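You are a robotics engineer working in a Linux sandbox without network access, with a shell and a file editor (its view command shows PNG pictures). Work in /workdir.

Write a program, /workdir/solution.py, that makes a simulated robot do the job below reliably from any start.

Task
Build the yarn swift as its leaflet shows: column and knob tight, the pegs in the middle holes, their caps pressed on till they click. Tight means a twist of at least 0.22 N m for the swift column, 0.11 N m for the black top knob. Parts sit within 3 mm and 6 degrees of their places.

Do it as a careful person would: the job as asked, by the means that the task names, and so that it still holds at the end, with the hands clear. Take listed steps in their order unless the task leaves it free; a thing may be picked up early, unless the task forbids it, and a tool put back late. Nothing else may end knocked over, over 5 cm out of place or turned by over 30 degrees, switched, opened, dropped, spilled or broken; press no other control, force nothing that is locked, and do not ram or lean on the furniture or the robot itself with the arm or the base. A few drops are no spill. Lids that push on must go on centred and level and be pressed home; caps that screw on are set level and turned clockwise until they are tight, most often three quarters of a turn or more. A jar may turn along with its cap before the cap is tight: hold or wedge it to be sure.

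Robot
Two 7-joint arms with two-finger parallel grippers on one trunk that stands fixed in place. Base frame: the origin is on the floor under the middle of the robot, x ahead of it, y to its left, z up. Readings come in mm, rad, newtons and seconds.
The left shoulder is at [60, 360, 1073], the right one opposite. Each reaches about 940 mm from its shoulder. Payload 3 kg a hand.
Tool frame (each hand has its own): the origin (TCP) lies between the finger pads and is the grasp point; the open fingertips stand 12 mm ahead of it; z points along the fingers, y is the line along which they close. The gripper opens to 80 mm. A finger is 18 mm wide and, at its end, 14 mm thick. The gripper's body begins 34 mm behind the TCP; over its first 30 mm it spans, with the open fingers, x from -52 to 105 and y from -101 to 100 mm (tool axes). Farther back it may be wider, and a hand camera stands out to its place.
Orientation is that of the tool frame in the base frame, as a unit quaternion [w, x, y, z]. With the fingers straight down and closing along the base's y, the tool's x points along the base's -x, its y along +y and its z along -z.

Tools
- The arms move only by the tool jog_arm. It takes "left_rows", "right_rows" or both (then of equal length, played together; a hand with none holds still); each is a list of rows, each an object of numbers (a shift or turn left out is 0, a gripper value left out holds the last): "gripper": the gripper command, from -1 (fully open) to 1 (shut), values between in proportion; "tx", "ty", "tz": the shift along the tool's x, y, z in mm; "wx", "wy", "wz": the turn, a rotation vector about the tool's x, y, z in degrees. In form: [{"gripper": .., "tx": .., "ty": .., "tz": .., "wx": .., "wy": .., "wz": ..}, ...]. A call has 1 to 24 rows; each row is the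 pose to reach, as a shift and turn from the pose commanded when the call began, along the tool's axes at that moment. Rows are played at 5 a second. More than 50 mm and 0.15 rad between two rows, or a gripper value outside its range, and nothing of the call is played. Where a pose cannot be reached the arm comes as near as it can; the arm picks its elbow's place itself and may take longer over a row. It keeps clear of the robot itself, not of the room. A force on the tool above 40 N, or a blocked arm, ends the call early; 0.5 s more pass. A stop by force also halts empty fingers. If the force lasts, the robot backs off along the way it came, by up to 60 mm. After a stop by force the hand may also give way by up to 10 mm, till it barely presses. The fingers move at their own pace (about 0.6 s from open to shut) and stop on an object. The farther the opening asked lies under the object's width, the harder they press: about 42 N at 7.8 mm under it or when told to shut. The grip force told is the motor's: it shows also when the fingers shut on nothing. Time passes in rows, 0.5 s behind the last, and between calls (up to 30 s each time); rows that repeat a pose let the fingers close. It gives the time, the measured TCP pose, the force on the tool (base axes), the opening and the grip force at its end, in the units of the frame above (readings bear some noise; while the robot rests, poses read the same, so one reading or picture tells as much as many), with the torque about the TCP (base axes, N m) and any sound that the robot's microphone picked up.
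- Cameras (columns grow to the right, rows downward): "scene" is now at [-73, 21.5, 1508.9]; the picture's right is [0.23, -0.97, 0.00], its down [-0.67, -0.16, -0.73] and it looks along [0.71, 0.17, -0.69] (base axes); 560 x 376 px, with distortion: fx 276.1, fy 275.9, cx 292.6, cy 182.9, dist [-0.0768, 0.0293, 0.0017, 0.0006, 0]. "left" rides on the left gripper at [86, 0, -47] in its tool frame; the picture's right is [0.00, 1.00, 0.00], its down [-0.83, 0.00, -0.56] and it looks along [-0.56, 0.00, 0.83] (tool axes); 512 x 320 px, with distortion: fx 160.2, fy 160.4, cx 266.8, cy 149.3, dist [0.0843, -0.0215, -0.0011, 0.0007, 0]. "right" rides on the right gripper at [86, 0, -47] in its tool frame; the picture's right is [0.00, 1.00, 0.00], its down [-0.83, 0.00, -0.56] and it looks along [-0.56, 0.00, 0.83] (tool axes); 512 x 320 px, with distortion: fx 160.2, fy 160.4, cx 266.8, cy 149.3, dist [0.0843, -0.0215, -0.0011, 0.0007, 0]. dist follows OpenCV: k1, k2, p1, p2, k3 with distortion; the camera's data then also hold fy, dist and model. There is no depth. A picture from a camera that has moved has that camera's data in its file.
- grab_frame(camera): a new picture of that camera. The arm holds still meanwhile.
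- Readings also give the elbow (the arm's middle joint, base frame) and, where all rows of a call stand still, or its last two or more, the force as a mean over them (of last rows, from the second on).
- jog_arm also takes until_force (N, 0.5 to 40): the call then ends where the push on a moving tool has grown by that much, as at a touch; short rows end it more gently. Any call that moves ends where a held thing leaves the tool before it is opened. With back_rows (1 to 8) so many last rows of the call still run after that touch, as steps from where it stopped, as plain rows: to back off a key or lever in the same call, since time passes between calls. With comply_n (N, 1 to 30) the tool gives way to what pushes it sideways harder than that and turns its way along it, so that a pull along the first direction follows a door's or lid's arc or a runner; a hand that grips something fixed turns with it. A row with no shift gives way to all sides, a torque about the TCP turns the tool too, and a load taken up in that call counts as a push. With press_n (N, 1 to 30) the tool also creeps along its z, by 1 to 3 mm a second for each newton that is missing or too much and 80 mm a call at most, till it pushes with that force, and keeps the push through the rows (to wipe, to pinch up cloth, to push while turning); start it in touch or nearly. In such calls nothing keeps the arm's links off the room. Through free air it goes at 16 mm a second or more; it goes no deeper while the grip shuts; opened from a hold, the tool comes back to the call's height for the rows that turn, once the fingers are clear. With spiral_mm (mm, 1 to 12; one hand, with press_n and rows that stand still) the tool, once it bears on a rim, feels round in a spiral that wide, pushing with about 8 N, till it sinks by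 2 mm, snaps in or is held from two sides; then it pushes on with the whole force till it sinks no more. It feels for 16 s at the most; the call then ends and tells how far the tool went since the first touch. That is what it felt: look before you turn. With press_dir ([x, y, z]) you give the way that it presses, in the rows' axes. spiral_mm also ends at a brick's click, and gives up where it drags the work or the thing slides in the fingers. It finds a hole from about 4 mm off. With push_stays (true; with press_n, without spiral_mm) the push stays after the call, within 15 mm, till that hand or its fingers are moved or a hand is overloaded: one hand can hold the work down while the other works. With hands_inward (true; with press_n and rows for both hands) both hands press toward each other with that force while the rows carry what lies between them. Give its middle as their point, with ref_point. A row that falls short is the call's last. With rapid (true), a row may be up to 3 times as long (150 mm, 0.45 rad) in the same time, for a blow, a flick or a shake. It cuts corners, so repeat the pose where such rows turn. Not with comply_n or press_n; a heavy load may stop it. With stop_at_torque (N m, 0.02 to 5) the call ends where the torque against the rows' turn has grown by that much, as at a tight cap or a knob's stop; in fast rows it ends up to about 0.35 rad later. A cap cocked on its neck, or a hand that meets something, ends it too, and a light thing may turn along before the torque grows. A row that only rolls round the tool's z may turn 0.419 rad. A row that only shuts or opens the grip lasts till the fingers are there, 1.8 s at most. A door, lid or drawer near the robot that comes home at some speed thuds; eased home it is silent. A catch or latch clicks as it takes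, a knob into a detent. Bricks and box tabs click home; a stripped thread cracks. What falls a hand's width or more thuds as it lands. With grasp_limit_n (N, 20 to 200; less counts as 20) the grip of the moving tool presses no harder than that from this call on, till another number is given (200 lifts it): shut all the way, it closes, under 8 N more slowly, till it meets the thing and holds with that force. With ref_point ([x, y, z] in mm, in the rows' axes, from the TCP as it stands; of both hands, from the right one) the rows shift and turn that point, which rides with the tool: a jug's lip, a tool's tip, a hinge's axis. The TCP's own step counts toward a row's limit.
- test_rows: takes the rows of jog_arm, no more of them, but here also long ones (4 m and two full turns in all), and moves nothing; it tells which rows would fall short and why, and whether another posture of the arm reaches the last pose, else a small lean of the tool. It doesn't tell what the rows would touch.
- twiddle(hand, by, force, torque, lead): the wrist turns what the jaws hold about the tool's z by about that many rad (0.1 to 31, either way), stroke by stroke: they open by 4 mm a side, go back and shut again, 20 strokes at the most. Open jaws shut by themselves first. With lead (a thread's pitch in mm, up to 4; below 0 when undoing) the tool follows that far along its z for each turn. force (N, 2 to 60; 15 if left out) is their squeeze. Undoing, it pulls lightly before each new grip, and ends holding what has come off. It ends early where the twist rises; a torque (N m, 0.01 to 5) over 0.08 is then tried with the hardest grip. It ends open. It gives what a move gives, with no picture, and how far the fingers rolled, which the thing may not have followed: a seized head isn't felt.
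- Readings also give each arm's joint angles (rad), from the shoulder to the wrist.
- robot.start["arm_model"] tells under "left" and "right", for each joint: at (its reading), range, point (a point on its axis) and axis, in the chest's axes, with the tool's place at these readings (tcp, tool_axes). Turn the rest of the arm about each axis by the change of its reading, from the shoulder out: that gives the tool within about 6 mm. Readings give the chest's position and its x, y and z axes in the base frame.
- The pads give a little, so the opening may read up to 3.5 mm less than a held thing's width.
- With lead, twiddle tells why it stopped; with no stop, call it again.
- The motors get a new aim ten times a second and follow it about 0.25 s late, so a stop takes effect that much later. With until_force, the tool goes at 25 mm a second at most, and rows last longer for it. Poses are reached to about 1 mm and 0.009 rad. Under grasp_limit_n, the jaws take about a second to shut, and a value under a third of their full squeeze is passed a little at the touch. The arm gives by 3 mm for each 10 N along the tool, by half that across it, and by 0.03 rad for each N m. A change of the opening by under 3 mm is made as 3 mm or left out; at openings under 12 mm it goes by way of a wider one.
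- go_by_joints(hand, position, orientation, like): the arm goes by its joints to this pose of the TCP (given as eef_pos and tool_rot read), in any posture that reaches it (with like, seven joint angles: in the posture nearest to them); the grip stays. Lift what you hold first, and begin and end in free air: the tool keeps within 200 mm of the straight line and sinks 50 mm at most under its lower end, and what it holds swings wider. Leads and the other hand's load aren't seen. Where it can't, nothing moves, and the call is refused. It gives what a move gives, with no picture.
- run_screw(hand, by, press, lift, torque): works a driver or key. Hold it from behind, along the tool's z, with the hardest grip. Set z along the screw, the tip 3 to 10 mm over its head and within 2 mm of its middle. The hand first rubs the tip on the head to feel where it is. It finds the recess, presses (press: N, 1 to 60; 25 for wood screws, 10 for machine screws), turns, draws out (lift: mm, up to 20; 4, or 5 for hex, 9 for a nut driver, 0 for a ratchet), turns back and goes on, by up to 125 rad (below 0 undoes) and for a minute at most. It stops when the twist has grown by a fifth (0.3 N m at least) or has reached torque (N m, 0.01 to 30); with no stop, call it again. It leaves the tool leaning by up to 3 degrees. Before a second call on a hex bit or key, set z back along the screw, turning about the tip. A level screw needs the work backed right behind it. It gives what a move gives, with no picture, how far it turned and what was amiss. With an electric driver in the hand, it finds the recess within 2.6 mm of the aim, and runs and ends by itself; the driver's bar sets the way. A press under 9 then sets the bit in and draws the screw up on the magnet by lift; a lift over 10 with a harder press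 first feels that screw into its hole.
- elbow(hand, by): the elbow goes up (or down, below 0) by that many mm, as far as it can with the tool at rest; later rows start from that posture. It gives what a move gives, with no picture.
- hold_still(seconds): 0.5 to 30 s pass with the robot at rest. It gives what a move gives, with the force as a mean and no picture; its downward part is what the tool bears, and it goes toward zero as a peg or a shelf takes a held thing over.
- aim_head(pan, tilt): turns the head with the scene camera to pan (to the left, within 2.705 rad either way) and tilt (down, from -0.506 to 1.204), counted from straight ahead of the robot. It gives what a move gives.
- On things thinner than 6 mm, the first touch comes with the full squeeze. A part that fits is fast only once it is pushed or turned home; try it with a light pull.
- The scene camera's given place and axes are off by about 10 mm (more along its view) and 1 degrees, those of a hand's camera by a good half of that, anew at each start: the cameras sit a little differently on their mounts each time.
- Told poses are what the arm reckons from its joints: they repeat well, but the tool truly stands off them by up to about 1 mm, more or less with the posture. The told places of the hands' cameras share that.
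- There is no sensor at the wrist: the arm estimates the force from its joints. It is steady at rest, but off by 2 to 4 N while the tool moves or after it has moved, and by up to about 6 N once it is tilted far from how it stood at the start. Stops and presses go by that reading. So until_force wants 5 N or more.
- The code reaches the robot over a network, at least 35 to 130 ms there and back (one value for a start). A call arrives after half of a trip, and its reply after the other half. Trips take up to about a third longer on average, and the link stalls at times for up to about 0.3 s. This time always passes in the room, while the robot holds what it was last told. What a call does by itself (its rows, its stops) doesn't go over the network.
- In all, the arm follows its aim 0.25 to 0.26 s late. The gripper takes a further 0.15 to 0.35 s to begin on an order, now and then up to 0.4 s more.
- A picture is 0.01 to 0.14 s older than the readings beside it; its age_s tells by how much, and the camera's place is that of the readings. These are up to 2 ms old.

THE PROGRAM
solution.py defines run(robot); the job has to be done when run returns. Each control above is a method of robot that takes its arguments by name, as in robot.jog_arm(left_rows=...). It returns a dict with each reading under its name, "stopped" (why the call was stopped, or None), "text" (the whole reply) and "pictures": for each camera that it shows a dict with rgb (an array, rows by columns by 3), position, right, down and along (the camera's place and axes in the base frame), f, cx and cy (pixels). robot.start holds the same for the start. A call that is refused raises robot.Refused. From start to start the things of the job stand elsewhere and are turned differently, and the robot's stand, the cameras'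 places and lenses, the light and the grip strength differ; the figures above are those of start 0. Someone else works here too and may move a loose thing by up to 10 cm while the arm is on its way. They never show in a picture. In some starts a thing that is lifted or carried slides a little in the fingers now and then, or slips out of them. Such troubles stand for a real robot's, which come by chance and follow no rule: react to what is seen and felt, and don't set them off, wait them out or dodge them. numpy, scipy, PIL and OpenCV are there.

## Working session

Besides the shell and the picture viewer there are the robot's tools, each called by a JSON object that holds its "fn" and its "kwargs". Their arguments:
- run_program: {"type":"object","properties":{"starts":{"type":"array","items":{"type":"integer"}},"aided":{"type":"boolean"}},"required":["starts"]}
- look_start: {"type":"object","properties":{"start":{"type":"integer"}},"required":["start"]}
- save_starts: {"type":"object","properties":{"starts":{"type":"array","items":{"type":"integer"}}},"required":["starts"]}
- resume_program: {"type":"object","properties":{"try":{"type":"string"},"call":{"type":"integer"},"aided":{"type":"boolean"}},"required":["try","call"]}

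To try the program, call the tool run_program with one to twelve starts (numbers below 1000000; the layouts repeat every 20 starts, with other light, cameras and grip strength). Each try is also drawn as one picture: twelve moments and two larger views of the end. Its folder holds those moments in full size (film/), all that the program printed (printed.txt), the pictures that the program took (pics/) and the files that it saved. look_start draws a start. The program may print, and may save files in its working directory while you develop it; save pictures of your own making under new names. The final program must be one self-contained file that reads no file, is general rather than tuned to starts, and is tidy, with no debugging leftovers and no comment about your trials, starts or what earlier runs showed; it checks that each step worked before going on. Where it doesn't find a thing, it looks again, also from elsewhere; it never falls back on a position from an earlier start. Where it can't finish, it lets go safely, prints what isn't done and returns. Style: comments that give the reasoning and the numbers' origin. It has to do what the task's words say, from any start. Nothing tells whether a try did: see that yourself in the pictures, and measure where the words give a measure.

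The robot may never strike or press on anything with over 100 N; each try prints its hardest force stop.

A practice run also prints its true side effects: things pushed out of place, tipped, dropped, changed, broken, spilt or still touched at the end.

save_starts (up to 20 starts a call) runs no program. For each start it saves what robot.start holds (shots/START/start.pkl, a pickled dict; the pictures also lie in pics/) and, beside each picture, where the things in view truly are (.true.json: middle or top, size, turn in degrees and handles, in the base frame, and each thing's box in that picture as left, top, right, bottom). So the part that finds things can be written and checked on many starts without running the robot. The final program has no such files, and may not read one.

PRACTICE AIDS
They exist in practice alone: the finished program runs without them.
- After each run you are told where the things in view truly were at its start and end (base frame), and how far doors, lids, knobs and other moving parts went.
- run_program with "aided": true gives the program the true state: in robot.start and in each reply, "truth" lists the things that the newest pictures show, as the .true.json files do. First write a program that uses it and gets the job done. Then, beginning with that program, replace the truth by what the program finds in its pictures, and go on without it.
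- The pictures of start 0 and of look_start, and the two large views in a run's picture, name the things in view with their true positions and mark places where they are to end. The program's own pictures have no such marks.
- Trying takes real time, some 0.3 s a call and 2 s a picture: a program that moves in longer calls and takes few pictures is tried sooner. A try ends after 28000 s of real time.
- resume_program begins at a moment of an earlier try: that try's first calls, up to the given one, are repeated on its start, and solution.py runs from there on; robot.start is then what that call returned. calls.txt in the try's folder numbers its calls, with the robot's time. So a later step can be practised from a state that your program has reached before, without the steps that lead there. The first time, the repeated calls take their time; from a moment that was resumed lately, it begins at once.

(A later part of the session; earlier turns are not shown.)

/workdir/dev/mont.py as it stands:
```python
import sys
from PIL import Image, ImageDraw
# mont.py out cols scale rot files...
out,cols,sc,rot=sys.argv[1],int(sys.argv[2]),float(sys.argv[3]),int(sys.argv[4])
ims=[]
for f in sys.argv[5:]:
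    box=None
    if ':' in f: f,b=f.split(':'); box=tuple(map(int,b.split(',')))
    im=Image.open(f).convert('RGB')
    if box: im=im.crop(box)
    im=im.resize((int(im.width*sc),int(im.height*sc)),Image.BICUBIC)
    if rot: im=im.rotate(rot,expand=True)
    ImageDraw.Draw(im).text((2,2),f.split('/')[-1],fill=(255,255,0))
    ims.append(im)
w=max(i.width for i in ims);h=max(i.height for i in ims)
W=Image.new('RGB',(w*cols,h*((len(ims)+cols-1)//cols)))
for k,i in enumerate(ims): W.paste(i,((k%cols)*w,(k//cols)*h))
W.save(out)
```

{"fn": "run_program", "kwargs": {"starts": [130,131,132,133,134,135,136,137,138,139], "aided": true}}

```text
start 130: the program ran to its end; ended at 92 s after 35 calls; force stops 0; side effects: none; picture: runs/025_start130/film.png
truly, at the start (base frame, mm): studded swift foot middle [715.0, 125.0, 762.0], turned -90.0 degrees; cross foot middle [666.0, -43.0, 756.0], turned -172.0 degrees; white bearing ring middle [643.0, 60.0, 748.0], turned 11.0 degrees; brass washer middle [641.0, 225.0, 747.0], turned -99.0 degrees; pale swift arm middle [699.0, 302.0, 755.0], turned -5.0 degrees; dark swift arm middle [725.0, 373.0, 755.0], turned 4.0 degrees; skein peg middle [577.0, -115.0, 791.0], turned -88.0 degrees; skein peg middle [619.0, -114.0, 791.0], turned -88.0 degrees; skein peg middle [661.0, -113.0, 791.0], turned -88.0 degrees; skein peg middle [703.0, -112.0, 791.0], turned -88.0 degrees; swift column middle [765.0, -136.0, 785.0], turned 121.0 degrees; black top knob middle [879.0, -175.0, 757.0], turned 73.0 degrees; green peg cap middle [561.0, -191.0, 754.0], turned 45.0 degrees; green peg cap middle [620.0, -187.0, 754.0], turned -95.0 degrees; green peg cap middle [813.0, -192.0, 754.0], turned 67.0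 degrees; green peg cap middle [772.0, 109.0, 754.0], turned -51.0 degrees
truly, at the end (base frame, mm): studded swift foot middle [715.0, 125.0, 762.0], turned -90.0 degrees; cross foot middle [666.0, -43.0, 756.0], turned -172.0 degrees; white bearing ring middle [643.0, 60.0, 748.0], turned 11.0 degrees; brass washer middle [641.0, 225.0, 747.0], turned -99.0 degrees; pale swift arm middle [699.0, 302.0, 755.0], turned -5.0 degrees; dark swift arm middle [725.0, 373.0, 755.0], turned 4.0 degrees; skein peg middle [577.0, -115.0, 791.0], turned -88.0 degrees; skein peg middle [619.0, -114.0, 791.0], turned -88.0 degrees; skein peg middle [661.0, -113.0, 791.0], turned -88.0 degrees; skein peg middle [703.0, -112.0, 791.0], turned -88.0 degrees; swift column middle [765.0, -136.0, 785.0], turned 121.0 degrees; black top knob middle [879.0, -175.0, 757.0], turned 73.0 degrees; green peg cap middle [561.0, -191.0, 754.0], turned 45.0 degrees; green peg cap middle [620.0, -187.0, 754.0], turned -95.0 degrees; green peg cap middle [813.0, -192.0, 754.0], turned 67.0 degrees; green peg cap middle [772.0, 109.0, 754.0], turned -51.0 degrees

start 131: the program ran to its end; ended at 93 s after 35 calls; force stops 0; side effects: none; picture: runs/025_start131/film.png
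truly, at the start (base frame, mm): studded swift foot middle [646.0, 179.0, 762.0], turned -122.0 degrees; cross foot middle [611.0, -28.0, 756.0], turned -47.0 degrees; white bearing ring middle [786.0, 57.0, 748.0], turned -150.0 degrees; brass washer middle [765.0, -2.0, 747.0], turned -57.0 degrees; pale swift arm middle [846.0, 211.0, 755.0], turned -48.0 degrees; dark swift arm middle [911.0, 268.0, 755.0], turned -53.0 degrees; skein peg middle [503.0, -1.0, 791.0], turned -137.0 degrees; skein peg middle [532.0, -31.0, 791.0], turned -137.0 degrees; skein peg middle [561.0, -62.0, 791.0], turned -137.0 degrees; skein peg middle [589.0, -93.0, 791.0], turned -137.0 degrees; swift column middle [725.0, -275.0, 785.0], turned 138.0 degrees; black top knob middle [667.0, -232.0, 757.0], turned -127.0 degrees; green peg cap middle [443.0, -48.0, 754.0], turned 149.0 degrees; green peg cap middle [483.0, -108.0, 754.0], turned -108.0 degrees; green peg cap middle [693.0, 64.0, 754.0], turned -157.0 degrees; green peg cap middle [567.0, -170.0, 754.0], turned -128.0 degrees
truly, at the end (base frame, mm): studded swift foot middle [646.0, 179.0, 762.0], turned -122.0 degrees; cross foot middle [611.0, -28.0, 756.0], turned -47.0 degrees; white bearing ring middle [786.0, 57.0, 748.0], turned -150.0 degrees; brass washer middle [765.0, -2.0, 747.0], turned -57.0 degrees; pale swift arm middle [846.0, 211.0, 755.0], turned -48.0 degrees; dark swift arm middle [911.0, 268.0, 755.0], turned -53.0 degrees; skein peg middle [503.0, -1.0, 791.0], turned -137.0 degrees; skein peg middle [532.0, -31.0, 791.0], turned -137.0 degrees; skein peg middle [561.0, -62.0, 791.0], turned -137.0 degrees; skein peg middle [589.0, -93.0, 791.0], turned -137.0 degrees; swift column middle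 [725.0, -275.0, 785.0], turned 138.0 degrees; black top knob middle [667.0, -232.0, 757.0], turned -127.0 degrees; green peg cap middle [443.0, -48.0, 754.0], turned 149.0 degrees; green peg cap middle [483.0, -108.0, 754.0], turned -108.0 degrees; green peg cap middle [693.0, 64.0, 754.0], turned -157.0 degrees; green peg cap middle [567.0, -170.0, 754.0], turned -128.0 degrees

start 132: the program ran to its end; ended at 91 s after 35 calls; force stops 0; side effects: none; picture: runs/025_start132/film.png
truly, at the start (base frame, mm): studded swift foot middle [687.0, 10.0, 762.0], turned -99.0 degrees; cross foot middle [660.0, -149.0, 756.0], turned -2.0 degrees; white bearing ring middle [565.0, 24.0, 748.0], turned 41.0 degrees; brass washer middle [747.0, 320.0, 747.0], turned 146.0 degrees; pale swift arm middle [714.0, 199.0, 755.0], turned 6.0 degrees; dark swift arm middle [706.0, 264.0, 755.0], turned 2.0 degrees; skein peg middle [582.0, -207.0, 791.0], turned -90.0 degrees; skein peg middle [624.0, -207.0, 791.0], turned -90.0 degrees; skein peg middle [666.0, -207.0, 791.0], turned -90.0 degrees; skein peg middle [708.0, -207.0, 791.0], turned -90.0 degrees; swift column middle [718.0, -282.0, 785.0], turned -78.0 degrees; black top knob middle [761.0, -82.0, 757.0], turned -76.0 degrees; green peg cap middle [554.0, -277.0, 754.0], turned -9.0 degrees; green peg cap middle [615.0, -264.0, 754.0], turned -74.0 degrees; green peg cap middle [845.0, -85.0, 754.0], turned 19.0 degrees; green peg cap middle [846.0, -227.0, 754.0], turned -161.0 degrees
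truly, at the end (base frame, mm): studded swift foot middle [687.0, 10.0, 762.0], turned -99.0 degrees; cross foot middle [660.0, -149.0, 756.0], turned -2.0 degrees; white bearing ring middle [565.0, 24.0, 748.0], turned 41.0 degrees; brass washer middle [747.0, 320.0, 747.0], turned 146.0 degrees; pale swift arm middle [714.0, 199.0, 755.0], turned 6.0 degrees; dark swift arm middle [706.0, 264.0, 755.0], turned 2.0 degrees; skein peg middle [582.0, -207.0, 791.0], turned -90.0 degrees; skein peg middle [624.0, -207.0, 791.0], turned -90.0 degrees; skein peg middle [666.0, -207.0, 791.0], turned -90.0 degrees; skein peg middle [708.0, -207.0, 791.0], turned -90.0 degrees; swift column middle [718.0, -282.0, 785.0], turned -78.0 degrees; black top knob middle [761.0, -82.0, 757.0], turned -76.0 degrees; green peg cap middle [554.0, -277.0, 754.0], turned -9.0 degrees; green peg cap middle [615.0, -264.0, 754.0], turned -74.0 degrees; green peg cap middle [845.0, -85.0, 754.0], turned 19.0 degrees; green peg cap middle [846.0, -227.0, 754.0], turned -161.0 degrees

start 133: the program ran to its end; ended at 92 s after 35 calls; force stops 0; side effects: none; picture: runs/025_start133/film.png
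truly, at the start (base frame, mm): studded swift foot middle [670.0, 110.0, 762.0], turned -176.0 degrees; cross foot middle [744.0, 29.0, 756.0], turned -5.0 degrees; white bearing ring middle [712.0, 185.0, 748.0], turned 65.0 degrees; brass washer middle [605.0, -40.0, 747.0], turned 70.0 degrees; pale swift arm middle [699.0, 266.0, 755.0], turned 1.0 degrees; dark swift arm middle [712.0, 328.0, 755.0], turned -2.0 degrees; skein peg middle [597.0, -139.0, 791.0], turned -69.0 degrees; skein peg middle [637.0, -124.0, 791.0], turned -69.0 degrees; skein peg middle [676.0, -108.0, 791.0], turned -69.0 degrees; skein peg middle [715.0, -93.0, 791.0], turned -69.0 degrees; swift column middle [794.0, -42.0, 785.0], turned 145.0 degrees; black top knob middle [780.0, -129.0, 757.0], turned -111.0 degrees; green peg cap middle [533.0, -14.0, 754.0], turned 5.0 degrees; green peg cap middle [673.0, -197.0, 754.0], turned -114.0 degrees; green peg cap middle [895.0, -225.0, 754.0], turned -136.0 degrees; green peg cap middle [842.0, -184.0, 754.0], turned 115.0 degrees
truly, at the end (base frame, mm): studded swift foot middle [670.0, 110.0, 762.0], turned -176.0 degrees; cross foot middle [744.0, 29.0, 756.0], turned -5.0 degrees; white bearing ring middle [712.0, 185.0, 748.0], turned 65.0 degrees; brass washer middle [605.0, -40.0, 747.0], turned 70.0 degrees; pale swift arm middle [699.0, 266.0, 755.0], turned 1.0 degrees; dark swift arm middle [712.0, 328.0, 755.0], turned -2.0 degrees; skein peg middle [597.0, -139.0, 791.0], turned -69.0 degrees; skein peg middle [637.0, -124.0, 791.0], turned -69.0 degrees; skein peg middle [676.0, -108.0, 791.0], turned -69.0 degrees; skein peg middle [715.0, -93.0, 791.0], turned -69.0 degrees; swift column middle [794.0, -42.0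, 785.0], turned 145.0 degrees; black top knob middle [780.0, -129.0, 757.0], turned -111.0 degrees; green peg cap middle [533.0, -14.0, 754.0], turned 5.0 degrees; green peg cap middle [673.0, -197.0, 754.0], turned -114.0 degrees; green peg cap middle [895.0, -225.0, 754.0], turned -136.0 degrees; green peg cap middle [842.0, -184.0, 754.0], turned 115.0 degrees

start 134: the program ran to its end; ended at 88 s after 35 calls; force stops 0; side effects: none; picture: runs/025_start134/film.png
truly, at the start (base frame, mm): studded swift foot middle [740.0, 38.0, 762.0], turned 159.0 degrees; cross foot middle [563.0, 99.0, 756.0], turned 96.0 degrees; white bearing ring middle [784.0, 264.0, 748.0], turned 57.0 degrees; brass washer middle [590.0, 260.0, 747.0], turned 78.0 degrees; pale swift arm middle [707.0, 343.0, 755.0], turned 1.0 degrees; dark swift arm middle [799.0, 437.0, 755.0], turned -175.0 degrees; skein peg middle [582.0, -57.0, 791.0], turned -90.0 degrees; skein peg middle [624.0, -57.0, 791.0], turned -90.0 degrees; skein peg middle [666.0, -57.0, 791.0], turned -90.0 degrees; skein peg middle [708.0, -57.0, 791.0], turned -90.0 degrees; swift column middle [818.0, 134.0, 785.0], turned -105.0 degrees; black top knob middle [729.0, -135.0, 757.0], turned 91.0 degrees; green peg cap middle [569.0, -120.0, 754.0], turned 160.0 degrees; green peg cap middle [640.0, -138.0, 754.0], turned 4.0 degrees; green peg cap middle [843.0, -108.0, 754.0], turned 130.0 degrees; green peg cap middle [777.0, -88.0, 754.0], turned 61.0 degrees
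truly, at the end (base frame, mm): studded swift foot middle [740.0, 38.0, 762.0], turned 159.0 degrees; cross foot middle [563.0, 99.0, 756.0], turned 96.0 degrees; white bearing ring middle [784.0, 264.0, 748.0], turned 57.0 degrees; brass washer middle [590.0, 260.0, 747.0], turned 78.0 degrees; pale swift arm middle [707.0, 343.0, 755.0], turned 1.0 degrees; dark swift arm middle [799.0, 437.0, 755.0], turned -175.0 degrees; skein peg middle [582.0, -57.0, 791.0], turned -90.0 degrees; skein peg middle [624.0, -57.0, 791.0], turned -90.0 degrees; skein peg middle [666.0, -57.0, 791.0], turned -90.0 degrees; skein peg middle [708.0, -57.0, 791.0], turned -90.0 degrees; swift column middle [818.0, 134.0, 785.0], turned -105.0 degrees; black top knob middle [729.0, -135.0, 757.0], turned 91.0 degrees; green peg cap middle [569.0, -120.0, 754.0], turned 160.0 degrees; green peg cap middle [640.0, -138.0, 754.0], turned 4.0 degrees; green peg cap middle [843.0, -108.0, 754.0], turned 130.0 degrees; green peg cap middle [777.0, -88.0, 754.0], turned 61.0 degrees

start 135: the program ran to its end; ended at 91 s after 35 calls; force stops 0; side effects: none; picture: runs/025_start135/film.png
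truly, at the start (base frame, mm): studded swift foot middle [709.0, 37.0, 762.0], turned 2.0 degrees; cross foot middle [666.0, -102.0, 756.0], turned -2.0 degrees; white bearing ring middle [640.0, 115.0, 748.0], turned -145.0 degrees; brass washer middle [727.0, 174.0, 747.0], turned -138.0 degrees; pale swift arm middle [690.0, 227.0, 755.0], turned 3.0 degrees; dark swift arm middle [693.0, 326.0, 755.0], turned 7.0 degrees; skein peg middle [577.0, -161.0, 791.0], turned -90.0 degrees; skein peg middle [619.0, -161.0, 791.0], turned -90.0 degrees; skein peg middle [661.0, -161.0, 791.0], turned -90.0 degrees; skein peg middle [703.0, -161.0, 791.0], turned -90.0 degrees; swift column middle [830.0, -125.0, 785.0], turned -118.0 degrees; black top knob middle [787.0, -32.0, 757.0], turned -39.0 degrees; green peg cap middle [573.0, -238.0, 754.0], turned 30.0 degrees; green peg cap middle [633.0, -220.0, 754.0], turned -116.0 degrees; green peg cap middle [835.0, -202.0, 754.0], turned 55.0 degrees; green peg cap middle [821.0, -252.0, 754.0], turned -121.0 degrees
truly, at the end (base frame, mm): studded swift foot middle [709.0, 37.0, 762.0], turned 2.0 degrees; cross foot middle [666.0, -102.0, 756.0], turned -2.0 degrees; white bearing ring middle [640.0, 115.0, 748.0], turned -145.0 degrees; brass washer middle [727.0, 174.0, 747.0], turned -138.0 degrees; pale swift arm middle [690.0, 227.0, 755.0], turned 3.0 degrees; dark swift arm middle [693.0, 326.0, 755.0], turned 7.0 degrees; skein peg middle [577.0, -161.0, 791.0], turned -90.0 degrees; skein peg middle [619.0, -161.0, 791.0], turned -90.0 degrees; skein peg middle [661.0, -161.0, 791.0], turned -90.0 degrees; skein peg middle [703.0, -161.0, 791.0], turned -90.0 degrees; swift column middle [830.0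, -125.0, 785.0], turned -118.0 degrees; black top knob middle [787.0, -32.0, 757.0], turned -39.0 degrees; green peg cap middle [573.0, -238.0, 754.0], turned 30.0 degrees; green peg cap middle [633.0, -220.0, 754.0], turned -116.0 degrees; green peg cap middle [835.0, -202.0, 754.0], turned 55.0 degrees; green peg cap middle [821.0, -252.0, 754.0], turned -121.0 degrees

start 136: the program ran to its end; ended at 89 s after 35 calls; force stops 0; side effects: none; picture: runs/025_start136/film.png
truly, at the start (base frame, mm): studded swift foot middle [782.0, 66.0, 762.0], turned 110.0 degrees; cross foot middle [734.0, -96.0, 756.0], turned -3.0 degrees; white bearing ring middle [646.0, 135.0, 748.0], turned -92.0 degrees; brass washer middle [626.0, 70.0, 747.0], turned -140.0 degrees; pale swift arm middle [700.0, 260.0, 755.0], turned 1.0 degrees; dark swift arm middle [722.0, 319.0, 755.0], turned -3.0 degrees; skein peg middle [595.0, -165.0, 791.0], turned -89.0 degrees; skein peg middle [637.0, -164.0, 791.0], turned -89.0 degrees; skein peg middle [679.0, -163.0, 791.0], turned -89.0 degrees; skein peg middle [721.0, -162.0, 791.0], turned -89.0 degrees; swift column middle [780.0, -180.0, 785.0], turned -125.0 degrees; black top knob middle [851.0, -158.0, 757.0], turned 86.0 degrees; green peg cap middle [570.0, 34.0, 754.0], turned 0.0 degrees; green peg cap middle [640.0, -212.0, 754.0], turned -95.0 degrees; green peg cap middle [718.0, -222.0, 754.0], turned -31.0 degrees; green peg cap middle [903.0, -198.0, 754.0], turned 144.0 degrees
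truly, at the end (base frame, mm): studded swift foot middle [782.0, 66.0, 762.0], turned 110.0 degrees; cross foot middle [734.0, -96.0, 756.0], turned -3.0 degrees; white bearing ring middle [646.0, 135.0, 748.0], turned -92.0 degrees; brass washer middle [626.0, 70.0, 747.0], turned -140.0 degrees; pale swift arm middle [700.0, 260.0, 755.0], turned 1.0 degrees; dark swift arm middle [722.0, 319.0, 755.0], turned -3.0 degrees; skein peg middle [595.0, -165.0, 791.0], turned -89.0 degrees; skein peg middle [637.0, -164.0, 791.0], turned -89.0 degrees; skein peg middle [679.0, -163.0, 791.0], turned -89.0 degrees; skein peg middle [721.0, -162.0, 791.0], turned -89.0 degrees; swift column middle [780.0, -180.0, 785.0], turned -125.0 degrees; black top knob middle [851.0, -158.0, 757.0], turned 86.0 degrees; green peg cap middle [570.0, 34.0, 754.0], turned 0.0 degrees; green peg cap middle [640.0, -212.0, 754.0], turned -95.0 degrees; green peg cap middle [718.0, -222.0, 754.0], turned -31.0 degrees; green peg cap middle [903.0, -198.0, 754.0], turned 144.0 degrees

start 137: the program ran to its end; ended at 90 s after 35 calls; force stops 0; side effects: none; picture: runs/025_start137/film.png
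truly, at the start (base frame, mm): studded swift foot middle [707.0, 197.0, 762.0], turned -84.0 degrees; cross foot middle [746.0, 2.0, 756.0], turned -2.0 degrees; white bearing ring middle [617.0, 265.0, 748.0], turned -137.0 degrees; brass washer middle [593.0, 163.0, 747.0], turned -119.0 degrees; pale swift arm middle [715.0, 350.0, 755.0], turned 0.0 degrees; dark swift arm middle [697.0, 438.0, 755.0], turned -3.0 degrees; skein peg middle [602.0, -59.0, 791.0], turned -89.0 degrees; skein peg middle [644.0, -58.0, 791.0], turned -89.0 degrees; skein peg middle [686.0, -57.0, 791.0], turned -89.0 degrees; skein peg middle [728.0, -57.0, 791.0], turned -89.0 degrees; swift column middle [823.0, 94.0, 785.0], turned 46.0 degrees; black top knob middle [908.0, -109.0, 757.0], turned -25.0 degrees; green peg cap middle [567.0, 43.0, 754.0], turned -74.0 degrees; green peg cap middle [703.0, -135.0, 754.0], turned -88.0 degrees; green peg cap middle [771.0, 279.0, 754.0], turned -137.0 degrees; green peg cap middle [844.0, -131.0, 754.0], turned 154.0 degrees
truly, at the end (base frame, mm): studded swift foot middle [707.0, 197.0, 762.0], turned -84.0 degrees; cross foot middle [746.0, 2.0, 756.0], turned -2.0 degrees; white bearing ring middle [617.0, 265.0, 748.0], turned -137.0 degrees; brass washer middle [593.0, 163.0, 747.0], turned -119.0 degrees; pale swift arm middle [715.0, 350.0, 755.0], turned 0.0 degrees; dark swift arm middle [697.0, 438.0, 755.0], turned -3.0 degrees; skein peg middle [602.0, -59.0, 791.0], turned -89.0 degrees; skein peg middle [644.0, -58.0, 791.0], turned -89.0 degrees; skein peg middle [686.0, -57.0, 791.0], turned -89.0 degrees; skein peg middle [728.0, -57.0, 791.0], turned -89.0 degrees; swift column middle [823.0, 94.0, 785.0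], turned 46.0 degrees; black top knob middle [908.0, -109.0, 757.0], turned -25.0 degrees; green peg cap middle [567.0, 43.0, 754.0], turned -74.0 degrees; green peg cap middle [703.0, -135.0, 754.0], turned -88.0 degrees; green peg cap middle [771.0, 279.0, 754.0], turned -137.0 degrees; green peg cap middle [844.0, -131.0, 754.0], turned 154.0 degrees

start 138: the program ran to its end; ended at 92 s after 35 calls; force stops 0; side effects: none; picture: runs/025_start138/film.png
truly, at the start (base frame, mm): studded swift foot middle [654.0, 139.0, 762.0], turned 124.0 degrees; cross foot middle [709.0, -37.0, 756.0], turned -11.0 degrees; white bearing ring middle [818.0, 212.0, 748.0], turned 150.0 degrees; brass washer middle [522.0, 193.0, 747.0], turned 45.0 degrees; pale swift arm middle [692.0, 311.0, 755.0], turned 1.0 degrees; dark swift arm middle [703.0, 381.0, 755.0], turned -6.0 degrees; skein peg middle [583.0, -114.0, 791.0], turned -88.0 degrees; skein peg middle [625.0, -113.0, 791.0], turned -88.0 degrees; skein peg middle [667.0, -112.0, 791.0], turned -88.0 degrees; skein peg middle [709.0, -110.0, 791.0], turned -88.0 degrees; swift column middle [929.0, -133.0, 785.0], turned -164.0 degrees; black top knob middle [771.0, 86.0, 757.0], turned -176.0 degrees; green peg cap middle [530.0, 24.0, 754.0], turned 171.0 degrees; green peg cap middle [662.0, -182.0, 754.0], turned -76.0 degrees; green peg cap middle [818.0, -173.0, 754.0], turned -44.0 degrees; green peg cap middle [743.0, -198.0, 754.0], turned 33.0 degrees
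truly, at the end (base frame, mm): studded swift foot middle [654.0, 139.0, 762.0], turned 124.0 degrees; cross foot middle [709.0, -37.0, 756.0], turned -11.0 degrees; white bearing ring middle [818.0, 212.0, 748.0], turned 150.0 degrees; brass washer middle [522.0, 193.0, 747.0], turned 45.0 degrees; pale swift arm middle [692.0, 311.0, 755.0], turned 1.0 degrees; dark swift arm middle [703.0, 381.0, 755.0], turned -6.0 degrees; skein peg middle [583.0, -114.0, 791.0], turned -88.0 degrees; skein peg middle [625.0, -113.0, 791.0], turned -88.0 degrees; skein peg middle [667.0, -112.0, 791.0], turned -88.0 degrees; skein peg middle [709.0, -110.0, 791.0], turned -88.0 degrees; swift column middle [929.0, -133.0, 785.0], turned -164.0 degrees; black top knob middle [771.0, 86.0, 757.0], turned -176.0 degrees; green peg cap middle [530.0, 24.0, 754.0], turned 171.0 degrees; green peg cap middle [662.0, -182.0, 754.0], turned -76.0 degrees; green peg cap middle [818.0, -173.0, 754.0], turned -44.0 degrees; green peg cap middle [743.0, -198.0, 754.0], turned 33.0 degrees

start 139: the program ran to its end; ended at 90 s after 36 calls; force stops 0; side effects: none; picture: runs/025_start139/film.png
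truly, at the start (base frame, mm): studded swift foot middle [581.0, 241.0, 762.0], turned -80.0 degrees; cross foot middle [600.0, 80.0, 756.0], turned -1.0 degrees; white bearing ring middle [687.0, 142.0, 748.0], turned 165.0 degrees; brass washer middle [509.0, 293.0, 747.0], turned 59.0 degrees; pale swift arm middle [613.0, 399.0, 755.0], turned 3.0 degrees; dark swift arm middle [716.0, 488.0, 755.0], turned -8.0 degrees; skein peg middle [528.0, -16.0, 791.0], turned -86.0 degrees; skein peg middle [570.0, -13.0, 791.0], turned -86.0 degrees; skein peg middle [612.0, -9.0, 791.0], turned -86.0 degrees; skein peg middle [654.0, -6.0, 791.0], turned -86.0 degrees; swift column middle [855.0, -49.0, 785.0], turned -2.0 degrees; black top knob middle [788.0, -68.0, 757.0], turned -92.0 degrees; green peg cap middle [448.0, 220.0, 754.0], turned -57.0 degrees; green peg cap middle [563.0, -82.0, 754.0], turned -55.0 degrees; green peg cap middle [727.0, 13.0, 754.0], turned -152.0 degrees; green peg cap middle [731.0, -35.0, 754.0], turned -100.0 degrees
truly, at the end (base frame, mm): studded swift foot middle [581.0, 241.0, 762.0], turned -80.0 degrees; cross foot middle [600.0, 80.0, 756.0], turned -1.0 degrees; white bearing ring middle [687.0, 142.0, 748.0], turned 165.0 degrees; brass washer middle [509.0, 293.0, 747.0], turned 59.0 degrees; pale swift arm middle [613.0, 399.0, 755.0], turned 3.0 degrees; dark swift arm middle [716.0, 488.0, 755.0], turned -8.0 degrees; skein peg middle [528.0, -16.0, 791.0], turned -86.0 degrees; skein peg middle [570.0, -13.0, 791.0], turned -86.0 degrees; skein peg middle [612.0, -9.0, 791.0], turned -86.0 degrees; skein peg middle [654.0, -6.0, 791.0], turned -86.0 degrees; swift column middle [855.0, -49.0, 785.0], turned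 -2.0 degrees; black top knob middle [788.0, -68.0, 757.0], turned -92.0 degrees; green peg cap middle [448.0, 220.0, 754.0], turned -57.0 degrees; green peg cap middle [563.0, -82.0, 754.0], turned -55.0 degrees; green peg cap middle [727.0, 13.0, 754.0], turned -152.0 degrees; green peg cap middle [731.0, -35.0, 754.0], turned -100.0 degrees
```

```bash
cd /workdir; for d in runs/025_*; do echo $d $(head -1 $d/out.txt | cut -c1-200); sed -n 3p $d/out.txt | tr ' ' '\n' | paste - - | awk '$2>1.9{printf "%s %s ",$1,$2}'; echo; done; python dev/mont.py view/b.png 3 1.0 0 runs/024_start125/pics/000_*.png runs/024_start125/pics/003_scene.png runs/024_start124/pics/00[5-8]_left.png
```

```text
runs/025_start130 bench [ 514.64 -224.83] -0.06079002227835164 [372.09 349.73] [-0.01 12.74 -0.14] 14 missing []

runs/025_start131 bench [346.77 -28.1 ] -44.96159540614009 [369.36 350.19] [ 0.01 13.43 -0.09] 14 missing []
dar 3.0 pal 2.0 bra 2.1 
runs/025_start132 bench [ 515.36 -324.3 ] 0.09368513875726175 [371.3 350.22] [-0.02 14. -0.36] 14 missing []
pal 162.5 
runs/025_start133 bench [ 514.5 -275.16] -0.06711606545395864 [372.01 350.7 ] [-0. 13.35 0. ] 14 missing []

runs/025_start134 bench [ 514.54 -174.58] 0.02700149198466157 [373.27 349.97] [ 0. 12.69 -0.05] 14 missing ['pale arm']

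runs/025_start135 bench [ 514.77 -275.2 ] -0.07023206683032523 [378.69 346.55] [0.01 9.92 0.02] 14 missing []

runs/025_start136 bench [ 514.42 -274.65] 0.03428900553735756 [370.61 350. ] [-0. 13.57 -0.05] 14 missing []

runs/025_start137 bench [ 515.27 -174.65] 0.1035469807347451 [380.47 365.05] [ 0. 12.64 0.04] 14 missing ['pale arm']

runs/025_start138 bench [ 514.47 -225.26] 0.006420927363949572 [370.39 350.55] [ 0.01 13.2 0.2 ] 14 missing []

runs/025_start139 bench [ 415.21 -125.76] 0.07682547913335386 [371.65 350.95] [-0.01 12.57 -0.12] 14 missing []
```

View /workdir/view/b.png

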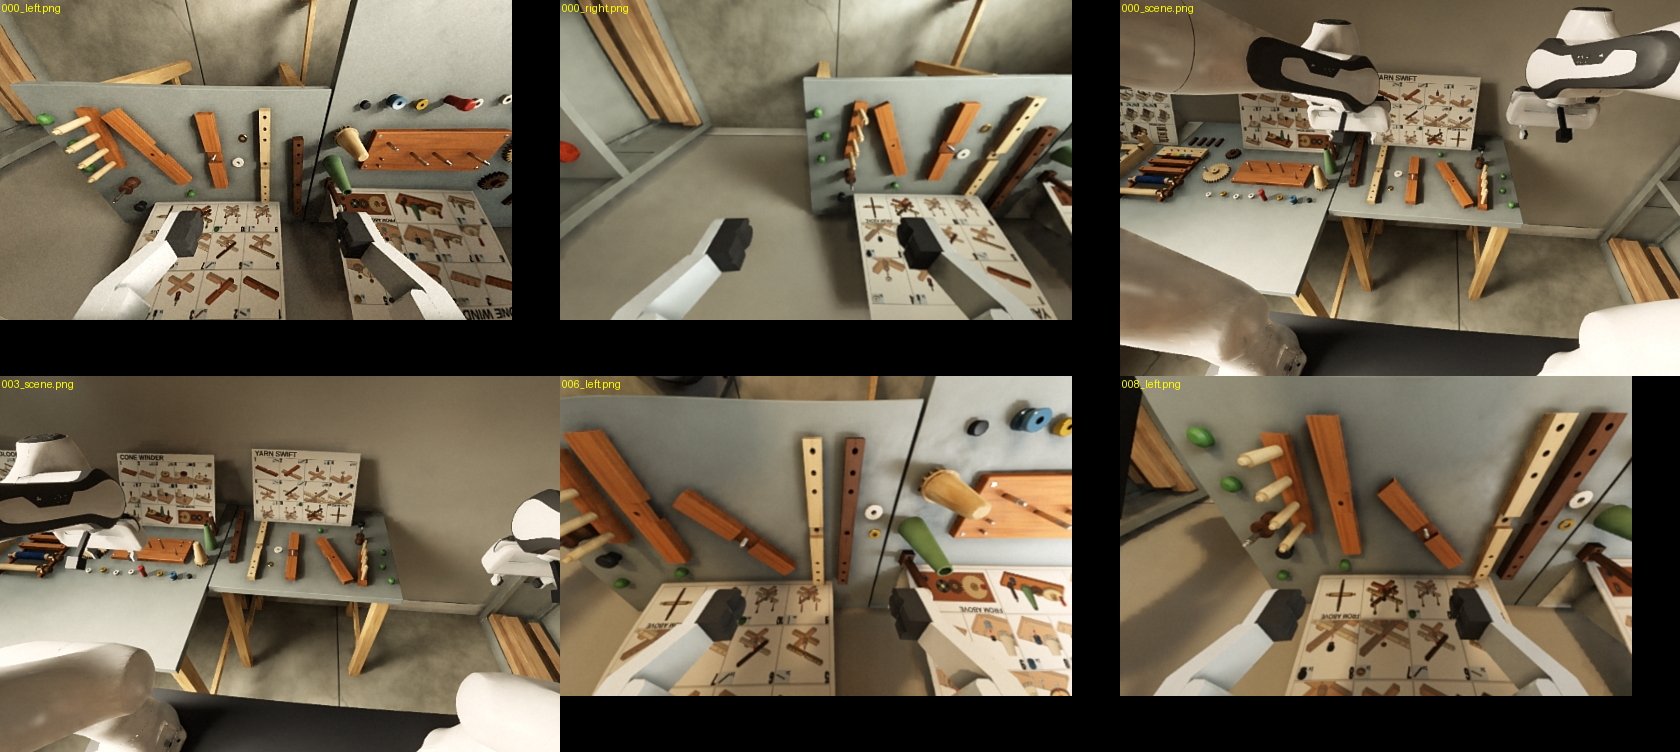

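```bash
cd /workdir && ls && wc -l src/*.py dev/*.py
```

```text
dev
pics
runs
shots
solution.py
src
start0
view
    94 src/a_head.py
   146 src/b_parts.py
   114 src/c_view.py
   154 src/d_fit.py
    56 src/e_table.py
   113 src/f_find.py
   164 src/g_arm.py
   134 src/h_room.py
   132 src/j_survey.py
    42 dev/cal0.py
     7 dev/corners.py
    10 dev/far.py
     9 dev/lay.py
     7 dev/logv.py
     6 dev/m2.py
    12 dev/m3.py
    29 dev/meas.py
    18 dev/mont.py
    12 dev/nb.py
    26 dev/nb2.py
    23 dev/plan_all.py
    18 dev/reach.py
    13 dev/rec.py
  1107 dev/sol.py
    18 dev/t_bench.py
    15 dev/t_cal.py
    34 dev/t_col.py
    19 dev/t_col2.py
    26 dev/t_find.py
    27 dev/t_prof.py
    13 dev/t_room.py
    12 dev/t_table.py
     8 dev/truth.py
    60 dev/v0.py
    43 dev/vt.py
    32 dev/x2.py
    82 dev/xlib.py
  2835 total
```

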